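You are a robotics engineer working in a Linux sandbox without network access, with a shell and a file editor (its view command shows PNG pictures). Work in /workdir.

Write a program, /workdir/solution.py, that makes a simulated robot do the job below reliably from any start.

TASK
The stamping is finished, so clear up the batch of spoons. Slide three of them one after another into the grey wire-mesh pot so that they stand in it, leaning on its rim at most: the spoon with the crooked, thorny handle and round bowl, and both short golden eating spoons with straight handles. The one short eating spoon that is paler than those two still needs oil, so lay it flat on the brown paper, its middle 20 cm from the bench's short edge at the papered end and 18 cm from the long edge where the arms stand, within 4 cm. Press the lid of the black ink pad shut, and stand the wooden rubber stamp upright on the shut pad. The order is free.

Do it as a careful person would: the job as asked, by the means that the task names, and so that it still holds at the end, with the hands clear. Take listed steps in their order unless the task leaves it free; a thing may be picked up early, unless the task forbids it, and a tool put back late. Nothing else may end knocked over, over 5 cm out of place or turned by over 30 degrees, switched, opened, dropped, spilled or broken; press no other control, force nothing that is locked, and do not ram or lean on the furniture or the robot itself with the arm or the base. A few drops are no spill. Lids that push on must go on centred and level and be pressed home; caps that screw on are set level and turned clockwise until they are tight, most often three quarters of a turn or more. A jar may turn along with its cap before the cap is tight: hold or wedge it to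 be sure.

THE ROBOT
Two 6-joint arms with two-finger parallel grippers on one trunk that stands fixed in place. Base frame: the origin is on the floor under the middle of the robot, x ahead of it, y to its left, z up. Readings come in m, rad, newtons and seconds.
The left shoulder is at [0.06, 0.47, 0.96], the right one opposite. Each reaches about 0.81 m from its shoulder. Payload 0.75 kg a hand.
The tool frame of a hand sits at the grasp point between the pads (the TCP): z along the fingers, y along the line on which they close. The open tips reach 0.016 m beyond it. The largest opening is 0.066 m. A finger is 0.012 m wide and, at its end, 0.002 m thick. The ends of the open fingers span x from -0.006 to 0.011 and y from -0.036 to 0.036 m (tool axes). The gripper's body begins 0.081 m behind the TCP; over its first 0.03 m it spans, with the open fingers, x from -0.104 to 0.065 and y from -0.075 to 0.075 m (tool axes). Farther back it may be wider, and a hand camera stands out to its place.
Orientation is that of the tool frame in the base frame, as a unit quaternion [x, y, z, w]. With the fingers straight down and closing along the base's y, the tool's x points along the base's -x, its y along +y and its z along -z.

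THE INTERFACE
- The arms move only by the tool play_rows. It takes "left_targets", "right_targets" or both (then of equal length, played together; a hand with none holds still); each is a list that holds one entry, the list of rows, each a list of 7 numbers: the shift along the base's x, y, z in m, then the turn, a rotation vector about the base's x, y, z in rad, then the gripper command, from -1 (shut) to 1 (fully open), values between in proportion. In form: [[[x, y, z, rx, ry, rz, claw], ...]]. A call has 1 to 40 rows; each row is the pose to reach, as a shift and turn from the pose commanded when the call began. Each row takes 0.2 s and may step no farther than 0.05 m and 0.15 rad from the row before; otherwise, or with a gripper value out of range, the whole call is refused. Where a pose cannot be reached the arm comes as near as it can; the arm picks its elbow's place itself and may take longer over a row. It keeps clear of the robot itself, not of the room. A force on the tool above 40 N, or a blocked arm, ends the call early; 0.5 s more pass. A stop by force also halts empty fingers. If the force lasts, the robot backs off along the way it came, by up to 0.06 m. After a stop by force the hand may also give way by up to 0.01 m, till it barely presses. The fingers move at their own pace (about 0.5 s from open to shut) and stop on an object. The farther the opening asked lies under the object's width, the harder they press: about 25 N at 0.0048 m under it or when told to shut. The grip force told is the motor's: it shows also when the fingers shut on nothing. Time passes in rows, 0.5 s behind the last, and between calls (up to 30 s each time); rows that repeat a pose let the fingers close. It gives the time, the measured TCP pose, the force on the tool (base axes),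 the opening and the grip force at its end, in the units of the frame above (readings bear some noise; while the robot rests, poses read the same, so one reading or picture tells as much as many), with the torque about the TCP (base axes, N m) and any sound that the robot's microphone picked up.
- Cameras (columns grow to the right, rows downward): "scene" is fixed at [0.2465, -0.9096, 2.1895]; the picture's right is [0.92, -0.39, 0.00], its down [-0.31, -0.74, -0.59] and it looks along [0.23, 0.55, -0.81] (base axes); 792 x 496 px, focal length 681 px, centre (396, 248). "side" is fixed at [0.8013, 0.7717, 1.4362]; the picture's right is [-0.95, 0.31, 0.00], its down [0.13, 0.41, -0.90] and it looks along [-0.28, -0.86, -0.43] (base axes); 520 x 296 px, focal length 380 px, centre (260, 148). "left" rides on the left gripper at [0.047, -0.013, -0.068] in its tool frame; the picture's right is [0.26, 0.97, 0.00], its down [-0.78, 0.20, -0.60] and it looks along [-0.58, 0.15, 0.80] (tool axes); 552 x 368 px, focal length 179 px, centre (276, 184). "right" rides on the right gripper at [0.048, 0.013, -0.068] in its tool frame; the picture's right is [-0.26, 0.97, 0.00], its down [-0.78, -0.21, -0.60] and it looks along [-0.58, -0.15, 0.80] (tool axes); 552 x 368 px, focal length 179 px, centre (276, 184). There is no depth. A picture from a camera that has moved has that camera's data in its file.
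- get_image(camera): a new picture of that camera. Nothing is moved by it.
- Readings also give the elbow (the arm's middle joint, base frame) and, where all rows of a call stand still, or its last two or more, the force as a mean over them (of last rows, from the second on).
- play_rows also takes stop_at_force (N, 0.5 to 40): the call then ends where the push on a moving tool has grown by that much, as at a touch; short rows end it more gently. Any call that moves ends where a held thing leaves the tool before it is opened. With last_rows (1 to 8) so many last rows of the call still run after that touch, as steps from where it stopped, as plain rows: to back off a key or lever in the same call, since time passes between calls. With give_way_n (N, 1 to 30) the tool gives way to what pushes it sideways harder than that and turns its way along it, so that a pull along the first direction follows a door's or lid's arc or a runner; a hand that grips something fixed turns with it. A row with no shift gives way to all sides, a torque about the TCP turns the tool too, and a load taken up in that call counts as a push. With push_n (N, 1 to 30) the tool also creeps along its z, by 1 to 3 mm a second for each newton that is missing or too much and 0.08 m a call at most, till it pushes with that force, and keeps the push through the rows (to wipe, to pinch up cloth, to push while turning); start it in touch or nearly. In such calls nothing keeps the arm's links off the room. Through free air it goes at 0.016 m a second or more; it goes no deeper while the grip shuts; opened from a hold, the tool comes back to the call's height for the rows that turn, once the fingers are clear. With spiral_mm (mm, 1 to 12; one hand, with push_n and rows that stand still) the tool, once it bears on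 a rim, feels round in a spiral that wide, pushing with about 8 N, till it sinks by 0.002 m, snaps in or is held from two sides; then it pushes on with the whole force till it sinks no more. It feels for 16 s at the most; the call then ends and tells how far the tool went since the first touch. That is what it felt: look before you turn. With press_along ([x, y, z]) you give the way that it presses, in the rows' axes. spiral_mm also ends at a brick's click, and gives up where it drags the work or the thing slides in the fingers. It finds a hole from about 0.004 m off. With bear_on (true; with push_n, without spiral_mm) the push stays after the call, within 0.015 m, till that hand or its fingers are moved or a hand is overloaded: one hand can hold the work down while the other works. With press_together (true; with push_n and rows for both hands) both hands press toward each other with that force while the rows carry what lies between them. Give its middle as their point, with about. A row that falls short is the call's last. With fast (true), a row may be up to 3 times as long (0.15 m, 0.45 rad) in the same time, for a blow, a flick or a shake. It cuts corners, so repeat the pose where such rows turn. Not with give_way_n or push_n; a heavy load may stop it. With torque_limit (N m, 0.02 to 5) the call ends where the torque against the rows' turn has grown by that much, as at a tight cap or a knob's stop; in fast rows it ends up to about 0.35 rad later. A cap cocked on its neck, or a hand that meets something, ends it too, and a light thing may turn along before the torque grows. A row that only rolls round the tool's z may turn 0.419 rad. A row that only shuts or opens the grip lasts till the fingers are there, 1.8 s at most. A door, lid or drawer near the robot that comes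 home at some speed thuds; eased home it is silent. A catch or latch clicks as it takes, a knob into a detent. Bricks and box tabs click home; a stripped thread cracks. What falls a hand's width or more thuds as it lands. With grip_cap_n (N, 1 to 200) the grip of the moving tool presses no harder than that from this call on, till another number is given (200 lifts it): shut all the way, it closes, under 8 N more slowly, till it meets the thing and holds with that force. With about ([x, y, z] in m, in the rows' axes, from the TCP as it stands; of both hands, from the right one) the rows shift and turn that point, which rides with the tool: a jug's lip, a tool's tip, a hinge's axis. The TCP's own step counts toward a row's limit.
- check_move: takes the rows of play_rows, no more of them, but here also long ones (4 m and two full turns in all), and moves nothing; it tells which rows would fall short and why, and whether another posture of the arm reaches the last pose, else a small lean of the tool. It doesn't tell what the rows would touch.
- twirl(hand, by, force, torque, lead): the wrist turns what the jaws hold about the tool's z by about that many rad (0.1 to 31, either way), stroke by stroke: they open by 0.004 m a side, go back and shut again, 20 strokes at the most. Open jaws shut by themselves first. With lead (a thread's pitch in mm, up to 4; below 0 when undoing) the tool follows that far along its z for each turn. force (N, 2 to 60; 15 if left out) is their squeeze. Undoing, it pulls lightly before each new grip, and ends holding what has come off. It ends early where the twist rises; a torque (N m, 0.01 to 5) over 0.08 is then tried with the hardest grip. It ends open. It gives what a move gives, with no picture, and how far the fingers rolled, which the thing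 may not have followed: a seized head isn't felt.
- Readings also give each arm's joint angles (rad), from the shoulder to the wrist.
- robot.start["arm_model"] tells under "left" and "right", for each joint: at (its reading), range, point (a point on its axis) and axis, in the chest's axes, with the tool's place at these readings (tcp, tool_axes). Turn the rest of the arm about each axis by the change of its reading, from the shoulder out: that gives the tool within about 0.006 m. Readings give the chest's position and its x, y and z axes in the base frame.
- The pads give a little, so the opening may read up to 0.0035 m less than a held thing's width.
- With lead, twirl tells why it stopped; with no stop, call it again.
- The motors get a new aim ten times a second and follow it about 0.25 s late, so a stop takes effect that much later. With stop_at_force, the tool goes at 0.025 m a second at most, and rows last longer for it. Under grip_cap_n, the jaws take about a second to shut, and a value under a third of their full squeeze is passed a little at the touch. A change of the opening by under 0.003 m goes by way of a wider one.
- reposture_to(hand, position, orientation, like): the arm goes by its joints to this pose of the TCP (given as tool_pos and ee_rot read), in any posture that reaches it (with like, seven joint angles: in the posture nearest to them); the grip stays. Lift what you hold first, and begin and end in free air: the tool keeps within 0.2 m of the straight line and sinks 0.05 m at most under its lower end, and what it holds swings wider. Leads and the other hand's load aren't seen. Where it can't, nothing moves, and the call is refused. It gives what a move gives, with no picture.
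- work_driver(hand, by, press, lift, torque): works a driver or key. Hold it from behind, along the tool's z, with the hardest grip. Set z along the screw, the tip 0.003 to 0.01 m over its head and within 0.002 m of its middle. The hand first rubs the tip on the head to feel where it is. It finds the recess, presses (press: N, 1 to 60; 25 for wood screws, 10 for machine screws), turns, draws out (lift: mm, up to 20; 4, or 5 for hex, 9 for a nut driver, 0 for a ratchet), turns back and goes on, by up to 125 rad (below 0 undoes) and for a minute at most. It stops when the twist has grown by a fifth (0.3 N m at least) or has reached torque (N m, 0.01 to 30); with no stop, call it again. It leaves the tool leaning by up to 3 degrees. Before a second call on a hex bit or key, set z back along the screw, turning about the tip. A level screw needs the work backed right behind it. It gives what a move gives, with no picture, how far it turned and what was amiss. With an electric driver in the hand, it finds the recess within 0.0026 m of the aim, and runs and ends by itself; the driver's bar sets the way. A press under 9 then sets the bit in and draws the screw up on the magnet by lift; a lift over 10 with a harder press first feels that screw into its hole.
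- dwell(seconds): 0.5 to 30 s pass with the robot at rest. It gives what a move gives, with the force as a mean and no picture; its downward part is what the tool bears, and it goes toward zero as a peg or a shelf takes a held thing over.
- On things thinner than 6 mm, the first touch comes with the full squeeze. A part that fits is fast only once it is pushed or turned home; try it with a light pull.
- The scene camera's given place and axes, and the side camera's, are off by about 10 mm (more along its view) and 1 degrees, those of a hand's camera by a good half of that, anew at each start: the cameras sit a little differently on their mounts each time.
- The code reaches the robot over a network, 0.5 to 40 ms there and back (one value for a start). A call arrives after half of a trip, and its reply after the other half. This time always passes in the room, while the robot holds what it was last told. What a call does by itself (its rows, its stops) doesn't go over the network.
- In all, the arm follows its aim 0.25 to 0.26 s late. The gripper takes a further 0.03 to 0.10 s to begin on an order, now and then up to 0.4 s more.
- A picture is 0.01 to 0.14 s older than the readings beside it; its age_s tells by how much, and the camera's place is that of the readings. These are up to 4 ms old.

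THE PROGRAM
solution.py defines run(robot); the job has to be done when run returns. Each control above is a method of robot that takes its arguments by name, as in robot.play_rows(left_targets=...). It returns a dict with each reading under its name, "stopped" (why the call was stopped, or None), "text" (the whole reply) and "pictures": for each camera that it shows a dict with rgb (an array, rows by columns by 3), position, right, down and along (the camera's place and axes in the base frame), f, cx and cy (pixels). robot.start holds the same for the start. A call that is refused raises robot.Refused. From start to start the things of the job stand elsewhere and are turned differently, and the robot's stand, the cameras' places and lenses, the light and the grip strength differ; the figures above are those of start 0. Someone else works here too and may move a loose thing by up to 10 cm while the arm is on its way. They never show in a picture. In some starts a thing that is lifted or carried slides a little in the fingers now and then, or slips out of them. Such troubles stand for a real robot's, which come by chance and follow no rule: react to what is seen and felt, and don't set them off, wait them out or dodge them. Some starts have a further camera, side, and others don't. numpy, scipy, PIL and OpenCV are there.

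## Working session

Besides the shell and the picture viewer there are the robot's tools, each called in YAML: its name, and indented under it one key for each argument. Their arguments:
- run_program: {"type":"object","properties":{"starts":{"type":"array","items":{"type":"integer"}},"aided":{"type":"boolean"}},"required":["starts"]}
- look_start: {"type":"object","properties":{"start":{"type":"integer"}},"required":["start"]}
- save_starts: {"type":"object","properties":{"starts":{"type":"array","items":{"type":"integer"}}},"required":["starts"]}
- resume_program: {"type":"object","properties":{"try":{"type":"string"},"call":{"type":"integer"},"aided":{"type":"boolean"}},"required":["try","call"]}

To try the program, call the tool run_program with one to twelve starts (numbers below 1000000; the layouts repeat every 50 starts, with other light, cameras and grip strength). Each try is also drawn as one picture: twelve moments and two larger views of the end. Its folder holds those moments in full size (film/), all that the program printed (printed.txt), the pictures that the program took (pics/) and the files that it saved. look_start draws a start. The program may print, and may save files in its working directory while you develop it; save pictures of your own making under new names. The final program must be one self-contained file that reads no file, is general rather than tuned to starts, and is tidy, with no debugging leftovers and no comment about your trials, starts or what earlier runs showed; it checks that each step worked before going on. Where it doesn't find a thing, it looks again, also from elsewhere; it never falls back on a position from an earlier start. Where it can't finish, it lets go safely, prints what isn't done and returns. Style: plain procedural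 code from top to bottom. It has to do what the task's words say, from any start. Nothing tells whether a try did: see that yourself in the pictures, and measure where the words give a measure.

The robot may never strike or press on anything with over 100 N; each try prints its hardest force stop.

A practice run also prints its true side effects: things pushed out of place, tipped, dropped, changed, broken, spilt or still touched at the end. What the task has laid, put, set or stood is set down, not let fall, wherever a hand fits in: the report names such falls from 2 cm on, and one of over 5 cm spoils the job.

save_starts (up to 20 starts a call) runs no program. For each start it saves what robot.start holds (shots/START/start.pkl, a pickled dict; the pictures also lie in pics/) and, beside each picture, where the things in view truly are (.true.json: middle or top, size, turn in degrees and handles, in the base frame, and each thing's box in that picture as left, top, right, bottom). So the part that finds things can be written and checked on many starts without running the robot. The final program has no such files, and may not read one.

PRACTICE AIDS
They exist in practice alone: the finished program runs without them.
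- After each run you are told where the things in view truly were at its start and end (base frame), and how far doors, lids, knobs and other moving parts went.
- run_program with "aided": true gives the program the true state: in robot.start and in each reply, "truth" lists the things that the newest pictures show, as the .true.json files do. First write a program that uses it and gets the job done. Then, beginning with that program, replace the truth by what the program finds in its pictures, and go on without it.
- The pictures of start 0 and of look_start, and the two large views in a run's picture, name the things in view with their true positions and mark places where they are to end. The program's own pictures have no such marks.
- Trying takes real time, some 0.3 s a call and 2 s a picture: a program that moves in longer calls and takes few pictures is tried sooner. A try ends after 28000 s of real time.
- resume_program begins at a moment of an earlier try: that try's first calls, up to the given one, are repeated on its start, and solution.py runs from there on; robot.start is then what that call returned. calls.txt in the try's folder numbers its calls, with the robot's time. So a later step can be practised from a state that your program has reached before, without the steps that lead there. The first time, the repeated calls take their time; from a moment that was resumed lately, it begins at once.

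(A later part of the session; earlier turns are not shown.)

```bash
cd /workdir/dev; cat parts/35_survey.py parts/40_fit.py
```

```text
# ---------------------------------------------------------------- surveying

# Joint angles from which a hand sees the bench while all of the arm stays 0.25 m above it.
SURVEY = {"right": np.array([(0.47, 0.34, 1.05, 0.55, 0.95, 1.89), (0.63, 0.52, 0.56, 0.46, 1.77, 0.69),
                             (1.08, 0.52, 0.53, -0.79, 2.02, -1.16), (0.57, 0.37, 0.78, -0.31, 1.69, -1.52)]),
          "left": np.array([(0.42, 0.07, 1.23, 0.32, 1.46, 0.88), (1.16, 0.53, 0.53, -0.29, 1.83, 0.78),
                            (0.38, 0.42, 0.76, -0.28, 1.52, -1.98), (0.53, 0.1, 1.19, -0.43, 1.81, -1.33)])}
REST = np.array([0.5, -0.46, 1.68, 0.0, 1.93, 0.0])


def take(camera):
    return make_view(camera, STATE["robot"].get_image(camera=camera)["pictures"][camera])


def placed(view):
    """The view with its camera's calibrated pose and its colours."""
    return with_colours(register(view) if view["camera"] in HANDS else place_view(view, STATE["scene fix"]))


def look(camera):
    return placed(take(camera))


def move_to(hand, goal):
    travel(hand, goal, None if ARM[hand]["held"] else OPEN_GAP)


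def rest(*hands):
    for hand in hands:
        if abs(joints(hand) - REST).max() > 0.1:
            move_to(hand, REST)


def survey():
    """Look the bench over from well above it, from other places after each trouble; the first pictures calibrate."""
    random = np.random.default_rng(STATE["troubles"])
    rest(*HANDS)
    views = []
    for hand in HANDS:
        for q in SURVEY[hand]:
            q = q + min(STATE["troubles"], 1) * random.uniform(-1, 1, 6) * (0.12, 0, 0, 0, 0, 0.4)
            if travel_room(hand, q, OPEN_GAP, thing_spheres()) > 0.02:
                move_to(hand, q)
                views.append(take(hand))
        rest(hand)
    scene = take("scene")
    if "map" in STATE:
        return [placed(view) for view in [scene] + views]
    for hand in HANDS:
        calibrate_mount(hand, [view for view in views if view["camera"] == hand])
    return [with_colours(view) for view in calibrate_arms(scene, views)]


# ---------------------------------------------------------------- fitting shapes to pictures

# A skin is a list of surface points with their normals. Where a normal stands square to the line of
# sight, the point lies on the outline, and the picture must show the thing's contrast across it.

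def tube_skin(rows, turns):
    """The skin of a tube along x; rows hold x, the middle's y and z, half the width and half the height."""
    way = ring(1, 0, turns)[:, :2]
    skin = []
    for a, b in zip(rows, rows[1:]):
        normal = np.c_[way @ (a - b)[1:3] + length(a[3:] * way) - length(b[3:] * way), (b[0] - a[0]) * way]
        count = int(length(b - a) / 0.011) + 1
        for share in (np.arange(count) + 0.5) / count:
            row = a + share * (b - a)
            across = row[1:3] + row[3:] ** 2 * way / length(row[3:] * way)[:, None]
            skin.append(np.c_[np.full(turns, row[0]), across, normal / length(normal)[:, None]])
    return np.vstack(skin)


def spoon_skin(kind):
    x, low, high = OUTLINE[kind].T
    under, over = edges_at(PROFILE[kind], x)
    rows = np.c_[x, (low + high) / 2, (under + over) / 2, (high - low) / 2, (over - under) / 2]
    caps = rows[[0, -1]] * (1, 1, 1, 0.1, 0.1) + np.outer((-1, 1), (0.0005, 0, 0, 0, 0))
    return tube_skin(np.vstack([caps[0], rows, caps[1]]), 8)


def round_skin(profile, turns):
    """The skin of an upright round thing; its profile holds heights and radii in mm."""
    return tube_skin(np.array([(z, 0, 0, r, r) for z, r in profile]) / 1000, turns)[:, [1, 2, 0, 4, 5, 3]]


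def box_skin(low, high):
    skin = []
    for axis in range(3):
        count = int((high[axis] - low[axis]) / 0.014) + 1
        for normal in np.roll(ring(1, 0, 12) @ rot_z(np.pi / 12), axis + 1, 1):
            points = np.tile(np.where(normal > 0, high, low), (count, 1))
            points[:, axis] = low[axis] + (np.arange(count) + 0.5) / count * (high[axis] - low[axis])
            skin.append(np.c_[points, np.tile(normal, (count, 1))])
    return np.vstack(skin)


def pad_skin(angle):
    lid = box_skin((-LID_LENGTH, -PAD_HALF[1] - 0.001, 0.002), (0, PAD_HALF[1] + 0.001, SHUT_HEIGHT - HINGE[2]))
    lid = np.c_[HINGE + lid[:, :3] @ rot_y(angle).T, lid[:, 3:] @ rot_y(angle).T]
    return np.vstack([box_skin((*-PAD_HALF, 0.001), (*PAD_HALF, 0.011)), lid])


SKIN = {
    "eating spoon": spoon_skin("eating spoon"),
    "thorn spoon": spoon_skin("thorn spoon"),
    "pot": round_skin([(0, 36), (0.5, 38), (2, 39.3), (4, 39.5), (94, 39.5), (96, 40), (97.5, 39), (98, 37)], 20),
    "stamp": np.vstack([box_skin((-0.03, -0.0115, 0.003), (0.03, 0.0115, 0.017)), round_skin(
        [(20, 8), (32, 8), (45, 11.5), (57, 15.3), (63, 16), (69, 14.6), (74, 10.8), (77, 6), (78, 1)], 12)]),
}


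def skin_of(thing):
    return pad_skin(thing["lid"]) if thing["kind"] == "pad" else SKIN[thing["kind"]]


# Colours are brightness, yellowness and redness, all logarithmic. Per kind: how they mix to its contrast.
COLOURS = np.array([(1 / 3, 1 / 3, 1 / 3), (0.5, 0.5, -1), (1, -1, 0)], np.float32).T
CONTRAST = {"eating spoon": (3, 5, 0), "thorn spoon": (2, 5, 0), "lifted spoon": (0.5, 6, 0), "pot": (-1.5, -6, 0),
            "stamp": (0, 2, 6), "pad": (-1.2, 0, 0)}


def blot_out(view, balls):
    """Mark what these spheres hide in a view as out of sight."""
    depth = ((balls[:, :3] - view["place"]) @ view["axes"])[:, 2]
    pixels = project(view, balls[:, :3])
    hidden = np.zeros(view["rgb"].shape[:2], np.uint8)
    for pixel, radius in zip(pixels[depth > 0.03], (view["f"] * balls[:, 3] / np.maximum(depth, 0.03))[depth > 0.03]):
        cv2.circle(hidden, (int(pixel[0]), int(pixel[1])), int(radius + 1), 1, -1)
    colours = view["colours"].copy()
    colours[hidden > 0, 3] = 0
    return dict(view, colours=colours)


def with_colours(view):
    """Add the picture's colours to a view and, as a fourth layer, where no arm is in the way."""
    colours = np.log(blur(view["rgb"].astype(np.float32), 0.7) + 12) @ COLOURS
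    clear = ~finger_mask(view) if view["camera"] in HANDS else np.ones(colours.shape[:2])
    view = dict(view, colours=np.dstack([colours, clear]).astype(np.float32))
    for hand, (q, gap) in view["arms"].items():
        if hand != view["camera"]:
            upper = np.linspace(ARM[hand]["shoulder"], arm_chain(hand, q)[0], 6)
            view = blot_out(view, np.vstack([arm_spheres(hand, q + ARM[hand]["offset"], gap), spheres(upper, 0.05)]))
    return view


def outline_contrast(thing, places, axes, views, span):
    """Per pose: the summed contrast along the outlines in all views, and the sum of the weights in sight."""
    skin, slender = skin_of(thing), thing["kind"] in OUTLINE
    mix = CONTRAST["lifted spoon" if slender and places[0, 2] > BENCH_Z + 0.03 else thing["kind"]]
    turned = axes.transpose(0, 2, 1).astype(np.float32)
    points = places[:, None].astype(np.float32) + skin[:, :3].astype(np.float32) @ turned
    normals = skin[:, 3:].astype(np.float32) @ turned
    total, seen = np.zeros((2, len(places)))
    for view in views:
        rays = points - view["place"].astype(np.float32)
        distance = length(rays)
        facing = np.einsum("ijk,ijk->ij", rays, normals) / distance
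        pose, point = np.nonzero(abs(facing) < 0.45)
        grain = distance[pose, point] / view["f"]
        step = np.maximum(span, 1.2 * grain)[:, None] * normals[pose, point]
        inner, outer = (sample(view["colours"], project(view, points[pose, point] + s)) for s in (-step, step))
        weight = (np.minimum(inner[:, 3], outer[:, 3]) > 0.99) * (1 - (facing[pose, point] / 0.45) ** 2)
        weight /= 1 + (grain / 0.002) ** 2
        if slender:
            weight *= 1 - ((rays[pose, point] * turned[pose, 0]).sum(1) / distance[pose, point]) ** 2
        total += np.bincount(pose, weight * np.tanh((inner - outer)[:, :3] @ mix), len(places))
        seen += np.bincount(pose, weight, len(places))
    return total, seen


def fit_skin(thing, poses, low, high, views, tries, span=0.0025):
    """The thing in that pose, out of poses(x) for x within a box, that fits best; its score is the mean contrast."""
    def worths(x):
        return np.concatenate([outline_contrast(thing, *poses(x[k:k + 500]), views, span)[0] for k in range(0, len(x), 500)])

    places, axes = poses(evolve(worths, low, high, tries, 2 * len(low) ** 2)[1][None])
    total, seen = outline_contrast(thing, places, axes, views, span)
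    return dict(thing, place=places[0], axes=axes[0], score=total[0] / (seen[0] + 0.02 * len(skin_of(thing))))


def turns(vectors):
    return Rotation.from_rotvec(vectors).as_matrix()


def fit_standing(thing, views, shift, turn, span=0.0025):
    """The thing shifted and turned on its support so that it fits the views best, with that fit's score."""
    def poses(x):
        return thing["place"] + x * (1, 1, 0), turns(x * UP) @ thing["axes"]

    box = np.array([shift, shift, turn])
    return fit_skin(thing, poses, -box, box, views, 200, span)


def fit_lid(pad, views):
    angles = np.arange(0, np.pi, 0.035)
    totals = [outline_contrast(dict(pad, lid=angle), pad["place"][None], pad["axes"][None], views, 0.0025)[0][0]
              for angle in angles]
    return dict(pad, lid=angles[np.argmax(totals)])


# How far a thing may shift and turn in tool axes: as the fingers seat it, and if it slides in them.
SEATING = {"spoon": np.array([(0.006, 0.004, 0.005, 0.4, 0.16, 0.19), (0.03, 0.004, 0.013, 0.45, 0.8, 0.35)]),
           "stamp": np.array([(0.003, 0.003, 0.004, 0.04, 0.06, 0.12), (0.008, 0.004, 0.016, 0.15, 0.8, 0.4)])}


def fit_in_hand(hand, views, slid):
    """The held thing where it fits the views best."""
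    place, axes = tool_pose(hand)
    thing = in_hand(ARM[hand]["held"], place, axes)
    pivot = place + axes @ PINCH

    def poses(x):
        turn = turns(x[:, 3:] @ axes.T)
        return pivot + x[:, :3] @ axes.T + turn @ (thing["place"] - pivot), turn @ thing["axes"]

    box = SEATING[thing["kind"].split()[-1]][int(slid)]
    return fit_skin(thing, poses, -box, box, views, 3000 if slid else 600)


def fit_in_pot(spoon, views):
    """The spoon where it fits the views best with its handle's end in the pot and its stem within the rim."""
    for other in WORLD.values():
        if in_pot(other) and other["name"] != spoon["name"]:
            views = [blot_out(view, spheres_of(other)) for view in views]
    end = OUTLINE[spoon["kind"]][0]
    end = np.array([end[0], end[1:].mean(), SPOON_MIDDLE[spoon["kind"]]])

    def poses(x):
        foot, top = (v * 0.036 / np.maximum(length(v), 1)[:, None] for v in (x[:, :2], x[:, 2:4]))
        over = top - foot
        angles = np.c_[np.arctan2(over[:, 1], over[:, 0]), -np.arctan2(POT_HEIGHT - x[:, 4], length(over))]
        axes = Rotation.from_euler("ZYX", np.c_[angles, x[:, 5] - angles[:, 0]]).as_matrix()
        return WORLD["pot"]["place"] + np.c_[foot, x[:, 4]] - axes @ end, axes

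    low, high = [-1, -1, -1, -1, POT_FLOOR, -np.pi], [1, 1, 1, 1, 0.03, np.pi]
    return fit_skin(spoon, poses, low, high, views, 6000, 0.003)
```

```bash
cd /workdir/dev; cat parts/45_find.py parts/70_main.py
```

```text
# ---------------------------------------------------------------- finding the things

def mosaic(views):
    """The bench's colours from above, with each picture's brightness and tint evened out."""
    points = plane(GRID, 0.007)
    layers = np.array([sample(view["colours"], project(view, points)) for view in views])
    grains = np.array([length(points - view["place"]) ** 2 / (view["place"][2] - BENCH_Z) / view["f"] for view in views])
    weights = (layers[..., 3] > 0.99) / (1 + (grains / 0.0025) ** 4)
    merged = STATE.get("mosaic", np.zeros(GRID.shape[:2] + (3,)))
    for _ in range(2):
        for layer, weight in zip(layers, weights):
            sharp = weight > 0.05 * weight.max()
            bright = sharp & (layer[..., 0] >= np.median(layer[sharp, 0])) & (merged[..., 0] > -0.3)
            layer[..., :3] -= np.median((layer[..., :3] - merged)[bright], 0)
        merged = (layers[..., :3] * weights[..., None]).sum(0) / (weights.sum(0)[..., None] + 1e-9)
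    return merged.astype(np.float32)


def find_corner(colours):
    """Where the bench's near long edge meets its short edge at the right; the paper overhangs that edge."""
    wood = blur(np.clip(colours[..., 0], -0.5, -0.1) + 2 * np.clip(colours[..., 1], -0.15, -0.03), 1)

    def rises(values, spans):
        padded = np.pad(values, max(spans), "edge")
        return sum(np.convolve(padded, np.repeat([1, 0, -1], [n, 1, n]) / n, "same") for n in spans)[max(spans):-max(spans)]

    row = rises(np.median(wood[:, abs(GRID[0, :, 1]) < 0.2], 1), (2, 10, 40)).argmax()
    return GRID[row, rises(np.median(wood[row + 4:row + 20], 0), (2, 10, 40, 200)).argmax()]


def in_work_area(points):
    return (abs(points[..., :2] - STATE["corner"] - WORK_AREA / 2) < WORK_AREA / 2 + 0.01).all(-1)


def find_bottle(views):
    """Where the tall oil bottle stands, by its black foot between its grey body and the bench."""
    places = plane(GRID[::2, ::2])[in_work_area(GRID[::2, ::2])]
    outward = ring(1, 0, 24)
    votes = np.zeros(len(places))
    for view in views:
        rays = view["place"] - places
        facing = np.maximum(rays @ outward.T / length(rays)[:, None] - 0.25, 0)
        bench, foot, body = (sample(view["colours"], project(view, places[:, None] + radius * outward + height * UP))
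                             for radius, height in np.array([(0.009, 0), (0.001, 0.012), (0, 0.033)]) + (BOTTLE_RADIUS, 0))
        clear = bench[..., 3] * foot[..., 3] * body[..., 3] > 0.99
        votes += (facing * clear * np.tanh(2 * (np.minimum(bench, body) - foot)[..., 0])).sum(1)
    return places[votes.argmax()]


def footprint(kind, yaw, half=60):
    """A mask of what the thing covers of the bench, on the grid."""
    if kind in OUTLINE:
        outline = np.vstack([OUTLINE[kind][:, [0, 1]], OUTLINE[kind][::-1, [0, 2]]])
    elif kind == "pot":
        outline = ring(POT_RADIUS, 0, 24)[:, :2]
    else:
        outline = np.array([(1, 1), (1, -1), (-1, -1), (-1, 1)]) * (PAD_HALF if kind == "pad" else (0.03, 0.012))
    cells = outline @ rot_z(yaw)[:2, :2].T / CELL + half
    return cv2.fillPoly(np.zeros((2 * half + 1,) * 2, np.uint8), [np.int32(16 * cells[:, ::-1])], 1, shift=4)


def candidates(kind, colours, count):
    """The things of a kind whose footprints best match the mosaic."""
    evidence = np.clip(colours @ np.array(CONTRAST[kind], np.float32), -2.5, 2.5)
    yaws = np.arange(0, {"pot": 0.01, "pad": np.pi, "stamp": np.pi}.get(kind, 2 * np.pi), 0.08)
    fits = []
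    for yaw in yaws:
        inside = footprint(kind, yaw).astype(np.float32)
        rim = inside - blur(inside, 2.5)
        fits.append(cv2.filter2D(evidence, -1, rim / abs(rim).sum()))
    fits = np.array(fits) * in_work_area(GRID)
    found = []
    for _ in range(count):
        k, i, j = np.unravel_index(fits.argmax(), fits.shape)
        found.append({"kind": kind, "place": on_bench(GRID[i, j]), "axes": rot_z(yaws[k])})
        fits[np.ix_(abs(wrap(yaws - yaws[k])) < 0.6, abs(np.arange(fits.shape[1]) - i) < 12, abs(np.arange(fits.shape[2]) - j) < 12)] = 0
    return found


KINDS = {"pad": "pad", "golden spoon": "eating spoon", "other golden spoon": "eating spoon", "thorn spoon": "thorn spoon",
         "pale spoon": "eating spoon", "stamp": "stamp", "pot": "pot"}
LEAST_SCORE = {"pad": 0.2, "pot": 0.2, "stamp": 0.44, "thorn spoon": 0.42, "eating spoon": 0.42}
LEAST_NEAR = {"pad": 0.15, "pot": 0.17, "stamp": 0.28, "thorn spoon": 0.45, "eating spoon": 0.45}     # in a close view
LEAST_LIFTED = 0.3


def on_pad(place):
    return "pad" in WORLD and (abs((place - WORLD["pad"]["place"]) @ WORLD["pad"]["axes"])[:2] < PAD_HALF).all()


def ways_to_lie(guess, views):
    """A candidate in each of the ways in which its kind may rest, roughly fitted."""
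    def tipped(turn, shift):
        return dict(guess, place=carried(guess, shift), axes=guess["axes"] @ turn)

    if guess["kind"] == "pad":
        ways = [dict(guess, lid=0.0)] + [dict(tipped(rot_z(a), (0, 0, 0)), lid=1.75) for a in (0, np.pi)]
        return [fit_lid(fit_standing(way, views, 0.03, 0.3, 0.004), views) for way in ways]
    if guess["kind"] == "stamp":
        ways = [tipped(np.eye(3), (0, 0, SHUT_HEIGHT * on_pad(guess["place"])))]
        fallen = [tipped(rot_z(a) @ rot_x(1.5), rot_z(a) @ (0, 0.03, 0.012)) for a in np.arange(4) * np.pi / 2]
        return ways + [fit_standing(way, views, 0.03, 0.8, 0.004) for way in fallen if "stamp" in WORLD]
    if guess["kind"] == "thorn spoon" and "thorn spoon" in WORLD:
        return [guess, fit_standing(tipped(rot_x(np.pi), (0, 0, 0.017)), views, 0.02, 0.2, 0.004)]
    return [guess]


def search(kind, colours, views, taken):
    """The things of a kind that lie or stand in the work area apart from those taken, the clearest first."""
    guesses = [way for guess in candidates(kind, colours, {"eating spoon": 12, "pad": 3}.get(kind, 6))
               for way in ways_to_lie(guess, views)]
    fits = [fit_standing(guess, views, 0.012, 0.12) for guess in guesses]
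    for thing in WORLD.values():
        if thing["kind"] == kind and not in_pot(thing) and thing["name"] not in held_names():
            fit = fit_standing(thing, views, 0.008, 0.08)
            fits.append(dict(fit, score=max(fit["score"], min(1.25 * fit["score"], LEAST_SCORE[kind] + 0.03))))
    found = []
    for fit in sorted(fits, key=lambda fit: -fit["score"]):
        own = spheres_of(fit)
        shared = [(cdist(own[:, :3], spheres_of(other)[:, :3]).min(1) < 0.012).mean() for other in found + taken]
        if fit["score"] > LEAST_SCORE[kind] and max(shared, default=0) < 0.5:
            found.append(fit)
    return found


def yellowness(spoon, colours):
    points = carried(spoon, SPHERES[spoon["kind"]])
    return np.median(sample(colours, (points[:, 1::-1] - GRID[0, 0, ::-1]) / CELL + 0.5)[:, 1])


def note(name, fit):
    WORLD.setdefault(name, {}).update(fit, name=name, seen=True)


def seen(*names):
    return all(name in WORLD and WORLD[name]["seen"] for name in names)


def find_things(views):
    """Find all things anew. Those not found count as unseen, but are still steered clear of."""
    colours = mosaic(views)
    if "mosaic" not in STATE:
        STATE["mosaic"], STATE["corner"] = colours, find_corner(colours)
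        note("clutter", {"kind": "clutter", "place": on_bench(STATE["corner"]), "axes": np.eye(3)})
        note("bottle", {"kind": "bottle", "place": find_bottle(views), "axes": np.eye(3)})
    sought = [name for name in KINDS if name not in held_names()]
    for name in set(sought) & set(WORLD):
        WORLD[name]["seen"] = False

    found, taken = {}, [WORLD["bottle"]]
    for name in ("pad", "pot", "stamp", "thorn spoon"):
        found[name] = search(name, colours, views, taken)[:1] if name in sought else []
        taken += found[name]
        if found[name] and "spoon" not in name:
            note(name, found[name][0])
    eating = search("eating spoon", colours, views, taken)
    if "palest golden" not in STATE and len(eating) >= 3:
        STATE["palest golden"] = np.mean(sorted(yellowness(spoon, colours) for spoon in eating[:3])[:2])
    if "palest golden" in STATE:
        found["pale spoon"] = [spoon for spoon in eating if yellowness(spoon, colours) < STATE["palest golden"]]
        found["golden spoon"] = [spoon for spoon in eating if yellowness(spoon, colours) >= STATE["palest golden"]]

    spoons = [name for name in sought if "spoon" in name]
    for name in sorted(spoons, key=lambda name: in_pot(WORLD[name]) if name in WORLD else False):
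        lying = found.get(name.replace("other ", ""), [])
        if lying and (name not in WORLD or not in_pot(WORLD[name]) or lying[0]["score"] > 0.55):
            note(name, lying.pop(0))
        elif name in WORLD and name != "pale spoon" and seen("pot"):
            fit = fit_in_pot(WORLD[name], views)
            if fit["score"] > LEAST_LIFTED:
                note(name, fit)


def confirm(thing, fit, least, views):
    """Take a fit over if it is clear; else keep its pictures for the next search."""
    if fit["score"] < least:
        STATE["doubts"] += views
        raise Trouble("the %s is not seen where it should be" % thing["name"])
    thing.update(fit)


def refind(thing, views):
    """Fit a standing thing anew near where it was; what stands in the pot goes with it."""
    before = thing["place"]
    confirm(thing, fit_standing(thing, views, 0.025, 0.3), LEAST_NEAR[thing["kind"]], views)
    for spoon in WORLD.values():
        if thing["kind"] == "pot" and in_pot(spoon):
            spoon["place"] = spoon["place"] + thing["place"] - before


def refind_held(hand, views):
    """See how the held thing now sits in the fingers."""
    steady, slid = fit_in_hand(hand, views, False), fit_in_hand(hand, views, True)
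    fit = slid if slid["score"] > steady["score"] + 0.07 else steady
    if fit["score"] < LEAST_LIFTED:
        raise Trouble("the %s is not seen in the %s hand" % (fit["name"], hand))
    ARM[hand]["held"].update(hold_of(fit, *tool_pose(hand)), thing=WORLD[fit["name"]])


def refind_in_pot(spoon, views):
    """Check that the spoon stands in the pot, and see how the others in there have shifted."""
    confirm(spoon, fit_in_pot(spoon, views), LEAST_LIFTED, views)
    for other in WORLD.values():
        if in_pot(other) and other is not spoon:
            fit = fit_in_pot(other, views)
            if fit["score"] > LEAST_LIFTED:
                other.update(fit)


# ---------------------------------------------------------------- the job

GOALS = {"pad": "the ink pad is shut", "golden spoon": "one golden spoon stands in the pot",
         "other golden spoon": "the other golden spoon stands in the pot", "thorn spoon": "the thorny spoon stands in the pot",
         "pale spoon": "the pale spoon lies at its place on the paper", "stamp": "the stamp stands on the shut pad"}
MOST_TROUBLES = 16


def is_done(name):
    if not seen(name) or name in held_names():
        return False
    thing = WORLD[name]
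    if name == "pad":
        return thing["lid"] < 0.12
    if name == "stamp":
        return is_done("pad") and on_pad(thing["place"]) and thing["axes"][2, 2] > 0.99
    if name == "pale spoon":
        return length(thing["place"][:2] - STATE["corner"] - OILING_SPOT) < 0.03
    return seen("pot") and in_pot(thing)


def undone():
    return [name for name in GOALS if not is_done(name)]


def can_finish(name):
    """Whether the thing and the place where it goes are in sight and ready."""
    if name in ("pad", "pale spoon"):
        return seen(name)
    return seen(name) and (is_done("pad") if name == "stamp" else seen("pot"))


def plans(begun):
    """The plans for what may come next, best order first: what has been begun often already waits till last."""
    def turn_of(name):
        by_pot = length(WORLD[name]["place"] - WORLD["pot"]["place"]) if "golden" in name else 0
        return begun.count(name) // 3, list(GOALS).index(name.replace("other ", "")) + by_pot

    for name in sorted(filter(can_finish, undone()), key=turn_of):
        yield {"pad": plan_lid, "stamp": plan_stamp}.get(name, plan_spoon)(WORLD[name])
        if "spoon" in name and begun.count(name) < 3:
            yield plan_shift(WORLD[name])


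def begin_next(begun):
    """Carry out the first plan that leaves ample room, or else the least cramped."""
    cramped = []
    for plan in plans(begun):
        if plan["room"] >= AMPLE_ROOM:
            break
        cramped.append(plan)
    else:
        plan = max(cramped, key=lambda plan: plan["room"], default=None)
    if plan is None or plan["room"] < LEAST_ROOM:
        raise Trouble("what is left to do is out of sight or out of reach")
    begun.append(plan["name"])
    (shut_lid if plan["name"] == "pad" else pick_up)(plan)


def deliver(hand):
    """Take the held thing to its place; after repeated troubles, lay it aside for a fresh grasp."""
    held = ARM[hand]["held"]
    name = held["thing"]["name"]
    if held["aside"] or not can_finish(name) or STATE["troubles"] > held["troubles"] + 1:
        put_aside(hand)
    else:
        {"stamp": stand_on_pad, "pale spoon": lay_for_oiling}.get(name, slide_into_pot)(hand)


def work():
    """Look, do what is left, and look again, until a survey shows that all is done."""
    begun = []
    while STATE["troubles"] < MOST_TROUBLES and len(begun) < 30:
        try:
            for hand in HANDS:
                withdraw(hand)
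            find_things(survey() + STATE["doubts"][-6:])
            if not undone():
                return
            while undone() and len(begun) < 30:
                if not held_names():
                    begin_next(begun)
                for hand in HANDS:
                    if ARM[hand]["held"]:
                        deliver(hand)
        except (Trouble, STATE["robot"].Refused) as trouble:
            print("Looking again:", trouble)
            STATE["troubles"] += 1


def clear_hands():
    """Set down what a hand still holds and take both hands away from the bench."""
    for hand in HANDS * 3:
        try:
            withdraw(hand)
            if ARM[hand]["held"]:
                put_aside(hand)
            rest(hand)
        except (Trouble, STATE["robot"].Refused) as trouble:
            print("While clearing the hands:", trouble)
            STATE["troubles"] += 1


def run(robot):
    STATE["robot"], STATE["readings"] = robot, robot.start
    set_up_arms(robot.start)
    work()
    clear_hands()
    for name in undone():
        print("Not done, or not seen to be done:", GOALS[name])
```

```bash
cd /workdir/dev; cat parts/50_plan.py parts/60_steps.py
```

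```text
# ---------------------------------------------------------------- planning

# A plan is a dict: the thing's name, the hand, the choice of numbers that sets its poses, and the least room it leaves.
UNFIT = -1.0                    # the worth of a pose that cannot be reached
SPOON_GAP = 0.042               # the opening with which a spoon is approached
LETTING_GAP = {"eating spoon": 0.033, "thorn spoon": 0.026}
MOST_LEAN = {"eating spoon": 0.1, "thorn spoon": 0.3}      # leaning farther, the upper finger slides off the handle
NECK = 0.02                     # x of the place on a spoon where it is best held
HOVER = 0.07
OILING_SPOT = np.array([0.18, 0.20])        # from the bench's corner


def merit(room, enough=0.02):
    """Room to spare counts in full up to about enough, and hardly beyond."""
    return enough * np.tanh(room / enough) if room > 0 else 2 * room


def best_choice(rate, low, high, tries):
    """The best worth, room and choice within a box; rate gives a choice's worth and room."""
    x = evolve(lambda points: np.array([rate(x)[0] for x in points]), low, high, tries, tries // 24)[1]
    return (*rate(x), x)


def best_plan(thing, rate, low, high, tries):
    options = {hand: best_choice(lambda x: rate(hand, x), low, high, tries) for hand in HANDS}
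    hand = max(HANDS, key=lambda hand: options[hand][0])
    return {"name": thing["name"], "hand": hand, "room": options[hand][1], "choice": options[hand][2]}


def room_along(hand, poses, gap, obstacles):
    """The least room of the arm over tool poses that it passes in one go; UNFIT if it cannot."""
    path = []
    for place, axes in poses:
        path.append(inverse(hand, place, axes))
        if path[-1] is None or abs(path[-1] - path[0]).max() > 1.2:
            return UNFIT
    balls = np.array([arm_spheres(hand, q, gap) for q in path])
    body = balls[:, 2 * len(FINGER):].reshape(-1, 4)
    return min(room_between(balls.reshape(-1, 4), obstacles), 0.4 * height_of(body))


def raised(pose, height):
    return pose[0] + height * UP, pose[1]


def backed_off(pose):
    return pose[0] - 0.045 * pose[1][:, 2] + 0.015 * UP, pose[1]


def room_down_to(hand, pose, gap, obstacles):
    return room_along(hand, [raised(pose, height) for height in (0, 0.03, HOVER)], gap, obstacles)


def off_bench(place, axes):
    """The tool pose, raised as far as it takes to keep the fingertips just off the bench and the paper."""
    tips = place + np.array(list(itertools.product((-0.001, 0.0085), (-0.014, 0.014), [TIP]))) @ axes.T
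    return place + max(BENCH_Z + 0.003 - tips[:, 2].min(), 0) * UP, axes


def spoon_grasp(spoon, flip, pitch, lean, skew=0.0, x=NECK):
    """A tool pose across a lying spoon's handle at x; pitch points the fingers toward the handle's end."""
    before, y, after = np.mean(edges_at(OUTLINE[spoon["kind"]], x + np.array([-0.016, 0, 0.016])), 0)
    along = spoon["axes"] @ (0.032, after - before, 0)
    axes = rot_z(np.arctan2(along[1], along[0]) + skew) @ rot_x(lean) @ rot_y(np.pi + pitch) @ rot_z(np.pi * (flip > 0))
    pinch = carried(spoon, (x, y, SPOON_MIDDLE[spoon["kind"]]))
    return off_bench(pinch - axes @ PINCH - 0.01 * UP, axes)


def spoon_in_pot(kind, azimuth, lean, spin, out, aside, lift=0.0):
    """The pose of a spoon that leans toward the azimuth; its handle's end is out and aside from the pot's middle."""
    axes = rot_z(azimuth) @ rot_y(lean - np.pi / 2) @ rot_x(spin)
    foot = WORLD["pot"]["place"] + rot_z(azimuth) @ (out, aside, POT_FLOOR + lift)
    end = OUTLINE[kind][0]
    return foot - axes @ (end[0], end[1:].mean(), SPOON_MIDDLE[kind]), axes


def way_into_pot(held, azimuth, lean, spin, out, aside, lift):
    """Tool poses from above the pot down to where the spoon is let go."""
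    way = []
    for share in (1.0, 0.75, 0.5, 0.25, 0.0):
        foot = np.array([out, aside]) * (1 - 0.6 * share)
        height = lift + share * (POT_HEIGHT + 0.015 - lift)
        way.append(tool_for(held, *spoon_in_pot(held["thing"]["kind"], azimuth, lean, spin, *foot, height)))
    return way


POT_CHOICES = [-np.pi, 0.13, -1.1, -0.028, -0.016, 0.003], [np.pi, 0.6, 1.1, 0.018, 0.016, 0.014]


def rate_potting(hand, held, choice, obstacles):
    """Besides room, this favours a spoon set down near the wall and leaning away, so that the next can follow."""
    azimuth, lean, spin, out, _, lift = choice
    way = way_into_pot(held, *choice)
    room = room_along(hand, way[::2] + [backed_off(way[-1])], LETTING_GAP[held["thing"]["kind"]], obstacles)
    if room == UNFIT:
        return UNFIT, UNFIT
    spoon = np.array([spheres_of(in_hand(held, *pose)) for pose in way])
    entering = room_between(spoon[:3].reshape(-1, 4), obstacles)
    inside = room_between(spoon[3:].reshape(-1, 4), obstacles)
    return (1.5 * merit(room, 0.012) + merit(entering) + merit(inside, 0.006) + 0.35 * out - 0.4 * lift
            + 0.005 * np.cos(azimuth) - 0.003 * spin ** 2 + 0.02 * min(lean, 0.2)), min(room, entering + 0.005)


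def laid(held, spot, yaw):
    """The tool pose that sets the held thing down at a spot as it was picked up, but turned by yaw."""
    thing = held["thing"]
    return off_bench(*tool_for(held, np.r_[spot, thing["place"][2] + 0.001], rot_z(yaw) @ thing["axes"]))


def rate_laying(hand, held, spot, yaw, obstacles):
    pose = laid(held, spot, yaw)
    room = room_down_to(hand, pose, SPOON_GAP, obstacles)
    free = room_between(spheres_of(in_hand(held, *pose)), obstacles)
    return merit(room) + 1.5 * merit(free), min(room, free)


OILING_CHOICES = [-0.015, -0.015, -np.pi], [0.015, 0.015, np.pi]


def rate_oiling(hand, held, choice, obstacles):
    worth, room = rate_laying(hand, held, STATE["corner"] + OILING_SPOT + choice[:2], choice[2], obstacles)
    return worth - 0.4 * length(choice[:2]), room


ASIDE_CHOICES = [-0.15, -0.15, -np.pi, -1, -1], [0.15, 0.15, np.pi, 1, 1]


def rate_aside(hand, held, choice, obstacles):
    """A free spot near the front of the bench is sought, where either hand can take a spoon by its neck."""
    spot = held["thing"]["place"][:2] + choice[:2]
    worth, room = rate_laying(hand, held, spot, choice[2], obstacles)
    thing = in_hand(held, *laid(held, spot, choice[2]))
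    extent = spheres_of(thing)[:, :2] - STATE["corner"]
    beyond = max(0.02 - extent.min(), (extent - (0.3, WORK_AREA[1])).max(), 0)
    if thing["kind"] in OUTLINE:
        grasp = spoon_grasp(thing, choice[3], 0.4, 0)
        worth += merit(max(room_down_to(HANDS[int(choice[4] > 0)], grasp, SPOON_GAP, obstacles), -0.05), 0.03)
    return worth - beyond - 0.03 * length(choice[:2]) - 0.001 * abs(choice[2]), room - beyond


def plan_spoon(spoon):
    """The hand and grasp that suit both picking a spoon up and what is then done with it."""
    obstacles = thing_spheres(spoon["name"])
    rate_end, (low, high) = (rate_oiling, OILING_CHOICES) if spoon["name"] == "pale spoon" else (rate_potting, POT_CHOICES)

    def rate(hand, x):
        grasp = spoon_grasp(spoon, *x[:3])
        room = room_down_to(hand, grasp, SPOON_GAP, obstacles)
        if room < -0.01:
            return 2 * UNFIT + room, room
        worth, end_room = rate_end(hand, hold_of(spoon, *grasp), x[3:], obstacles)
        return worth + 1.5 * merit(room) - 0.06 * x[2] ** 2 - 0.01 * x[1] ** 2, min(room, end_room)

    lean = MOST_LEAN[spoon["kind"]]
    plan = best_plan(spoon, rate, [-1, -0.5, -lean] + low, [1, 0.75, lean] + high, 1200)
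    return dict(plan, choice=plan["choice"][:3])


def plan_shift(spoon):
    """Any grasp along the handle, if need be askew, with which an awkwardly lying spoon can be moved aside."""
    obstacles = thing_spheres(spoon["name"])

    def rate(hand, x):
        room = room_down_to(hand, spoon_grasp(spoon, *x), SPOON_GAP, obstacles)
        return merit(room, 0.012) - 0.02 * x[2] ** 2 - 0.003 * x[1] ** 2 - 0.012 * x[3] ** 2 - 0.5 * (x[4] - NECK) ** 2, room

    lean, end = MOST_LEAN[spoon["kind"]] + 0.08, OUTLINE[spoon["kind"]][0, 0] + 0.018
    return dict(best_plan(spoon, rate, [-1, -0.9, -lean, -0.7, end], [1, 0.9, lean, 0.7, NECK], 1500), aside=True)


def way_of_lid(pad, across, azimuth, tilt, roll):
    """Tool poses that bring the shut fingertips down behind the lid and then along its arc onto the pad."""
    axes = tool_axes(azimuth, tilt, roll)
    points = [lid_point(pad["lid"], 0.056, across, 0.026)]
    points += [lid_point(angle, 0.056, across, 0.003 + 0.003 * np.sin(angle)) for angle in np.linspace(pad["lid"], 0, 8)]
    way = [(carried(pad, point) - axes @ (PINCH[0], 0, TIP), axes) for point in points]
    return [raised(way[0], 0.06)] + way


def plan_lid(pad):
    everything, others = thing_spheres(), thing_spheres("pad")

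    def rate(hand, x):
        way = way_of_lid(pad, *x)
        behind = room_along(hand, [way[0], raised(way[1], 0.02), way[1]], 0, everything)
        if behind == UNFIT:
            return 2 * UNFIT, UNFIT
        pushing = room_along(hand, way[1::2], 0, others)
        return merit(behind) + merit(pushing) - 0.02 * x[2] ** 2 - 3 * x[0] ** 2, min(behind, pushing)

    return best_plan(pad, rate, [-0.04, -np.pi, 0, -np.pi], [0.04, np.pi, 0.7, np.pi], 600)


def stamp_grasp(stamp, azimuth, tilt, roll):
    axes = tool_axes(azimuth, tilt, roll)
    return off_bench(carried(stamp, (0, 0, STAMP_BALL)) - axes @ (0.003, 0, 0.003), axes)


def stamp_on_pad(held, yaw):
    return tool_for(held, carried(WORLD["pad"], (0, 0, SHUT_HEIGHT)), rot_z(yaw))


def rate_standing(hand, held, choice, obstacles):
    pose = stamp_on_pad(held, choice[0])
    room = room_down_to(hand, pose, OPEN_GAP, obstacles)
    return merit(room) - 0.002 * abs(inverse(hand, *pose) - joints(hand)).max() if room > UNFIT else UNFIT, room


def plan_stamp(stamp):
    obstacles = thing_spheres("stamp")

    def rate(hand, x):
        grasp = stamp_grasp(stamp, *x[:3])
        closing = grasp[1][:, 1]
        room = room_down_to(hand, grasp, OPEN_GAP, obstacles)
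        end_room = room_down_to(hand, stamp_on_pad(hold_of(stamp, *grasp), x[3]), OPEN_GAP, obstacles)
        askew = closing[2] ** 2 + (closing @ stamp["axes"][:, 2]) ** 2
        return merit(room) + merit(end_room) - 0.02 * x[1] ** 2 - 0.1 * askew, min(room, end_room)

    plan = best_plan(stamp, rate, [-np.pi, 0, -np.pi, -np.pi], [np.pi, 0.9, np.pi, np.pi], 900)
    return dict(plan, choice=plan["choice"][:3])


SIGHT = np.array([-np.sin(0.3), 0.0, np.cos(0.3)])     # the line of sight, in tool axes, that is clearest of the fingers


def viewpoint(hand, target, steep, distance, busy=()):
    """Joint angles from which the hand sees the target from about this elevation and distance, clear of busy spheres."""
    others = np.vstack([hand_spheres(other_hand(hand)), *busy]) + (0, 0, 0, 0.02)
    obstacles = np.vstack([thing_spheres(), others])
    blocking = others[length(others[:, :3] - target) > 0.1]

    def pose(x):
        axes = tool_axes(*x[:3])
        return target - x[3] * axes @ SIGHT - axes @ ARM[hand]["mount"][0], axes

    def rate(x):
        place, axes = pose(x)
        q = inverse(hand, place, axes)
        if q is None:
            return UNFIT, UNFIT
        sight = axes @ SIGHT
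        line = spheres(target - np.linspace(0.05, x[3], 12)[:, None] * sight, 0.02)
        room = travel_room(hand, q, OPEN_GAP, obstacles)
        return (3 * merit(room) + 0.5 * merit(room_between(line, blocking)) - 0.1 * abs(x[3] - distance)
                - 0.05 * (np.arcsin(-sight[2]) - steep) ** 2 - 0.002 * abs(q - joints(hand)).max()), room

    _, room, x = best_choice(rate, [-np.pi, 0, -np.pi, distance], [np.pi, 1.3, np.pi, 0.7], 480)
    return inverse(hand, *pose(x)) if room > 0.01 else REST


# ---------------------------------------------------------------- the steps of the job

AMPLE_ROOM, LEAST_ROOM = 0.006, -0.003


def approach(hand, thing, pose_for, gap):
    """Hover over the pose that the thing calls for, look at it again and give that pose anew."""
    rest(other_hand(hand))
    before = pose_for(thing)
    travel(hand, inverse(hand, *raised(before, HOVER), 0.0), gap)
    refind(thing, [look(hand)])
    pose = pose_for(thing)
    if length(pose[0] - before[0]) > 0.015 or length(turn_between(before[1], pose[1])) > 0.2:
        raise Trouble("the %s is no longer where it was" % thing["name"])
    STATE["doubts"] = []
    return pose


def shut_lid(plan):
    hand, pad = plan["hand"], WORLD["pad"]
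    approach(hand, pad, lambda _: raised(way_of_lid(pad, *plan["choice"])[0], -HOVER), OPEN_GAP / 2)
    way = way_of_lid(pad, *plan["choice"])
    ARM[hand]["grip"] = -1.0
    glide(hand, *way[0])
    glide(hand, *way[1])
    follow(hand, [q for a, b in zip(way[1:], way[2:]) for q in line_path(hand, a, b, 0.007) or []], touching=True)
    glide(hand, *raised(way[-1], -0.005), 0.003, touching=True)
    stands_over = (tool_pose(hand)[0] - way[-1][0])[2]
    glide(hand, *raised(way[-1], HOVER))
    set_gap(hand, OPEN_GAP)
    pad["lid"] = 0.0
    views = [look(hand)]
    refind(pad, views)
    pad.update(fit_lid(pad, views))
    if not is_done("pad") or stands_over > 0.012:
        raise Trouble("the lid has not shut")


def check_hold(hand):
    if finger_gap(hand) < 0.003:
        raise Trouble("the %s is not in the %s hand" % (ARM[hand]["held"]["thing"]["name"], hand))


def pick_up(plan):
    hand, thing = plan["hand"], WORLD[plan["name"]]
    grasp_at, gap = (stamp_grasp, OPEN_GAP) if thing["kind"] == "stamp" else (spoon_grasp, SPOON_GAP)
    grasp = approach(hand, thing, lambda _: grasp_at(thing, *plan["choice"]), gap)
    lower(hand, *grasp)
    set_gap(hand, 0)
    ARM[hand]["held"] = dict(hold_of(thing, *tool_pose(hand)), aside=plan.get("aside"), troubles=STATE["troubles"])
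    check_hold(hand)
    glide(hand, *raised(grasp, 0.045))
    check_hold(hand)


def let_go(hand, gap):
    check_hold(hand)
    held = ARM[hand]["held"]
    held["thing"].update(in_hand(held, *tool_pose(hand)))
    ARM[hand]["held"] = None
    set_gap(hand, gap)


def choose(hand, rate, choices, tries):
    """The best choice for setting the held thing down, and the room that it leaves."""
    held, obstacles = ARM[hand]["held"], thing_spheres()
    _, room, choice = best_choice(lambda x: rate(hand, held, x, obstacles), *choices, tries)
    if room < LEAST_ROOM:
        raise Trouble("no way was found to set the %s down" % held["thing"]["name"])
    return room, choice


def line_up(hand, goal, height, way_for, rate, choices):
    """Bring the held thing over its goal while the other hand watches both; gives the tool's way down from there."""
    held, watcher = ARM[hand]["held"], other_hand(hand)
    for _ in range(5):
        rest(watcher)
        room, choice = choose(hand, rate, choices, 900)
        way = way_for(held, *choice)
        travel(hand, inverse(hand, *raised(way[0], 0.01), 0.0))
        glide(hand, *way[0])
        check_hold(hand)
        busy = [gripper_spheres(*pose, OPEN_GAP) for pose in way + [backed_off(way[-1])]]
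        move_to(watcher, viewpoint(watcher, goal["place"] + height * UP, 0.6, 0.2 + 0.8 * height, busy))
        views = [look(watcher), look(hand), look("scene")]
        refind_held(hand, views)
        hiding = spheres_of(in_hand(held, *tool_pose(hand)))
        refind(goal, [blot_out(view, hiding) for view in views])
        before, way = way[0], way_for(held, *choice)
        close = length(way[0][0] - before[0]) < 0.02 and length(turn_between(way[0][1], before[1])) < 0.35
        if close and rate(hand, held, choice, thing_spheres())[1] > min(room - 0.002, AMPLE_ROOM / 2):
            return way
    raise Trouble("the %s could not be lined up with the %s" % (held["thing"]["name"], goal["name"]))


def slide_into_pot(hand):
    spoon, pot, watcher = ARM[hand]["held"]["thing"], WORLD["pot"], other_hand(hand)
    way = line_up(hand, pot, 0.15, way_into_pot, rate_potting, POT_CHOICES)
    glide(hand, *way[0])
    for pose in way[1:]:
        glide(hand, *pose, 0.01, touching=True)
        if (tool_pose(hand)[0] - pose[0])[2] > 0.014:
            break
    if (tool_pose(hand)[0] - way[-1][0])[2] > 0.025:
        glide(hand, *way[0])
        raise Trouble("the %s caught on something in the pot" % spoon["name"])
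    let_go(hand, LETTING_GAP[spoon["kind"]])
    glide(hand, *backed_off(tool_pose(hand)))
    views = [look(watcher)]
    rest(watcher)
    move_to(hand, viewpoint(hand, pot["place"] + 0.08 * UP, np.pi / 2, 0.3))
    views += [look(hand), look("scene")]
    refind(pot, views)
    refind_in_pot(spoon, views)


def lay_down(hand, spot, yaw):
    thing = ARM[hand]["held"]["thing"]
    pose, resting = laid(ARM[hand]["held"], spot, yaw), dict(thing)
    travel(hand, inverse(hand, *raised(pose, 0.045), 0.0))
    check_hold(hand)
    look(hand)
    lower(hand, *pose)
    let_go(hand, OPEN_GAP if thing["kind"] == "stamp" else SPOON_GAP)
    thing.update(place=np.r_[spot, resting["place"][2]], axes=rot_z(yaw) @ resting["axes"])
    glide(hand, *raised(pose, HOVER))
    refind(thing, [look(hand)])


def lay_for_oiling(hand):
    _, choice = choose(hand, rate_oiling, OILING_CHOICES, 480)
    lay_down(hand, STATE["corner"] + OILING_SPOT + choice[:2], choice[2])


def put_aside(hand):
    _, choice = choose(hand, rate_aside, ASIDE_CHOICES, 1500)
    lay_down(hand, ARM[hand]["held"]["thing"]["place"][:2] + choice[:2], choice[2])


def way_onto_pad(held, yaw):
    return [raised(stamp_on_pad(held, yaw), height) for height in (0.035, 0)]


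def stand_on_pad(hand):
    stamp, pad = WORLD["stamp"], WORLD["pad"]
    pose = line_up(hand, pad, 0.06, way_onto_pad, rate_standing, ([-np.pi], [np.pi]))[-1]
    lower(hand, *raised(pose, 0.005))
    glide(hand, *raised(pose, -0.002), 0.004, touching=True)
    let_go(hand, OPEN_GAP)
    stamp.update(place=carried(pad, (0, 0, SHUT_HEIGHT)), axes=rot_z(np.arctan2(*stamp["axes"][1::-1, 0])))
    glide(hand, *raised(pose, HOVER))
    views = [look(other_hand(hand)), look(hand)]
    rest(other_hand(hand))
    refind(stamp, views)


def withdraw(hand):
    """After a trouble: note a load that is lost, and take a hand that is among the things out from there."""
    arm = ARM[hand]
    if arm["held"]:
        set_gap(hand, 0)
        if finger_gap(hand) < 0.003:
            arm["held"] = None
    if travel_room(hand, joints(hand), finger_gap(hand), thing_spheres()) < 0.01:
        pose = tool_pose(hand)
        follow(hand, line_path(hand, pose, raised(pose, 0.1) if arm["held"] else backed_off(pose), 0.015) or [])
```

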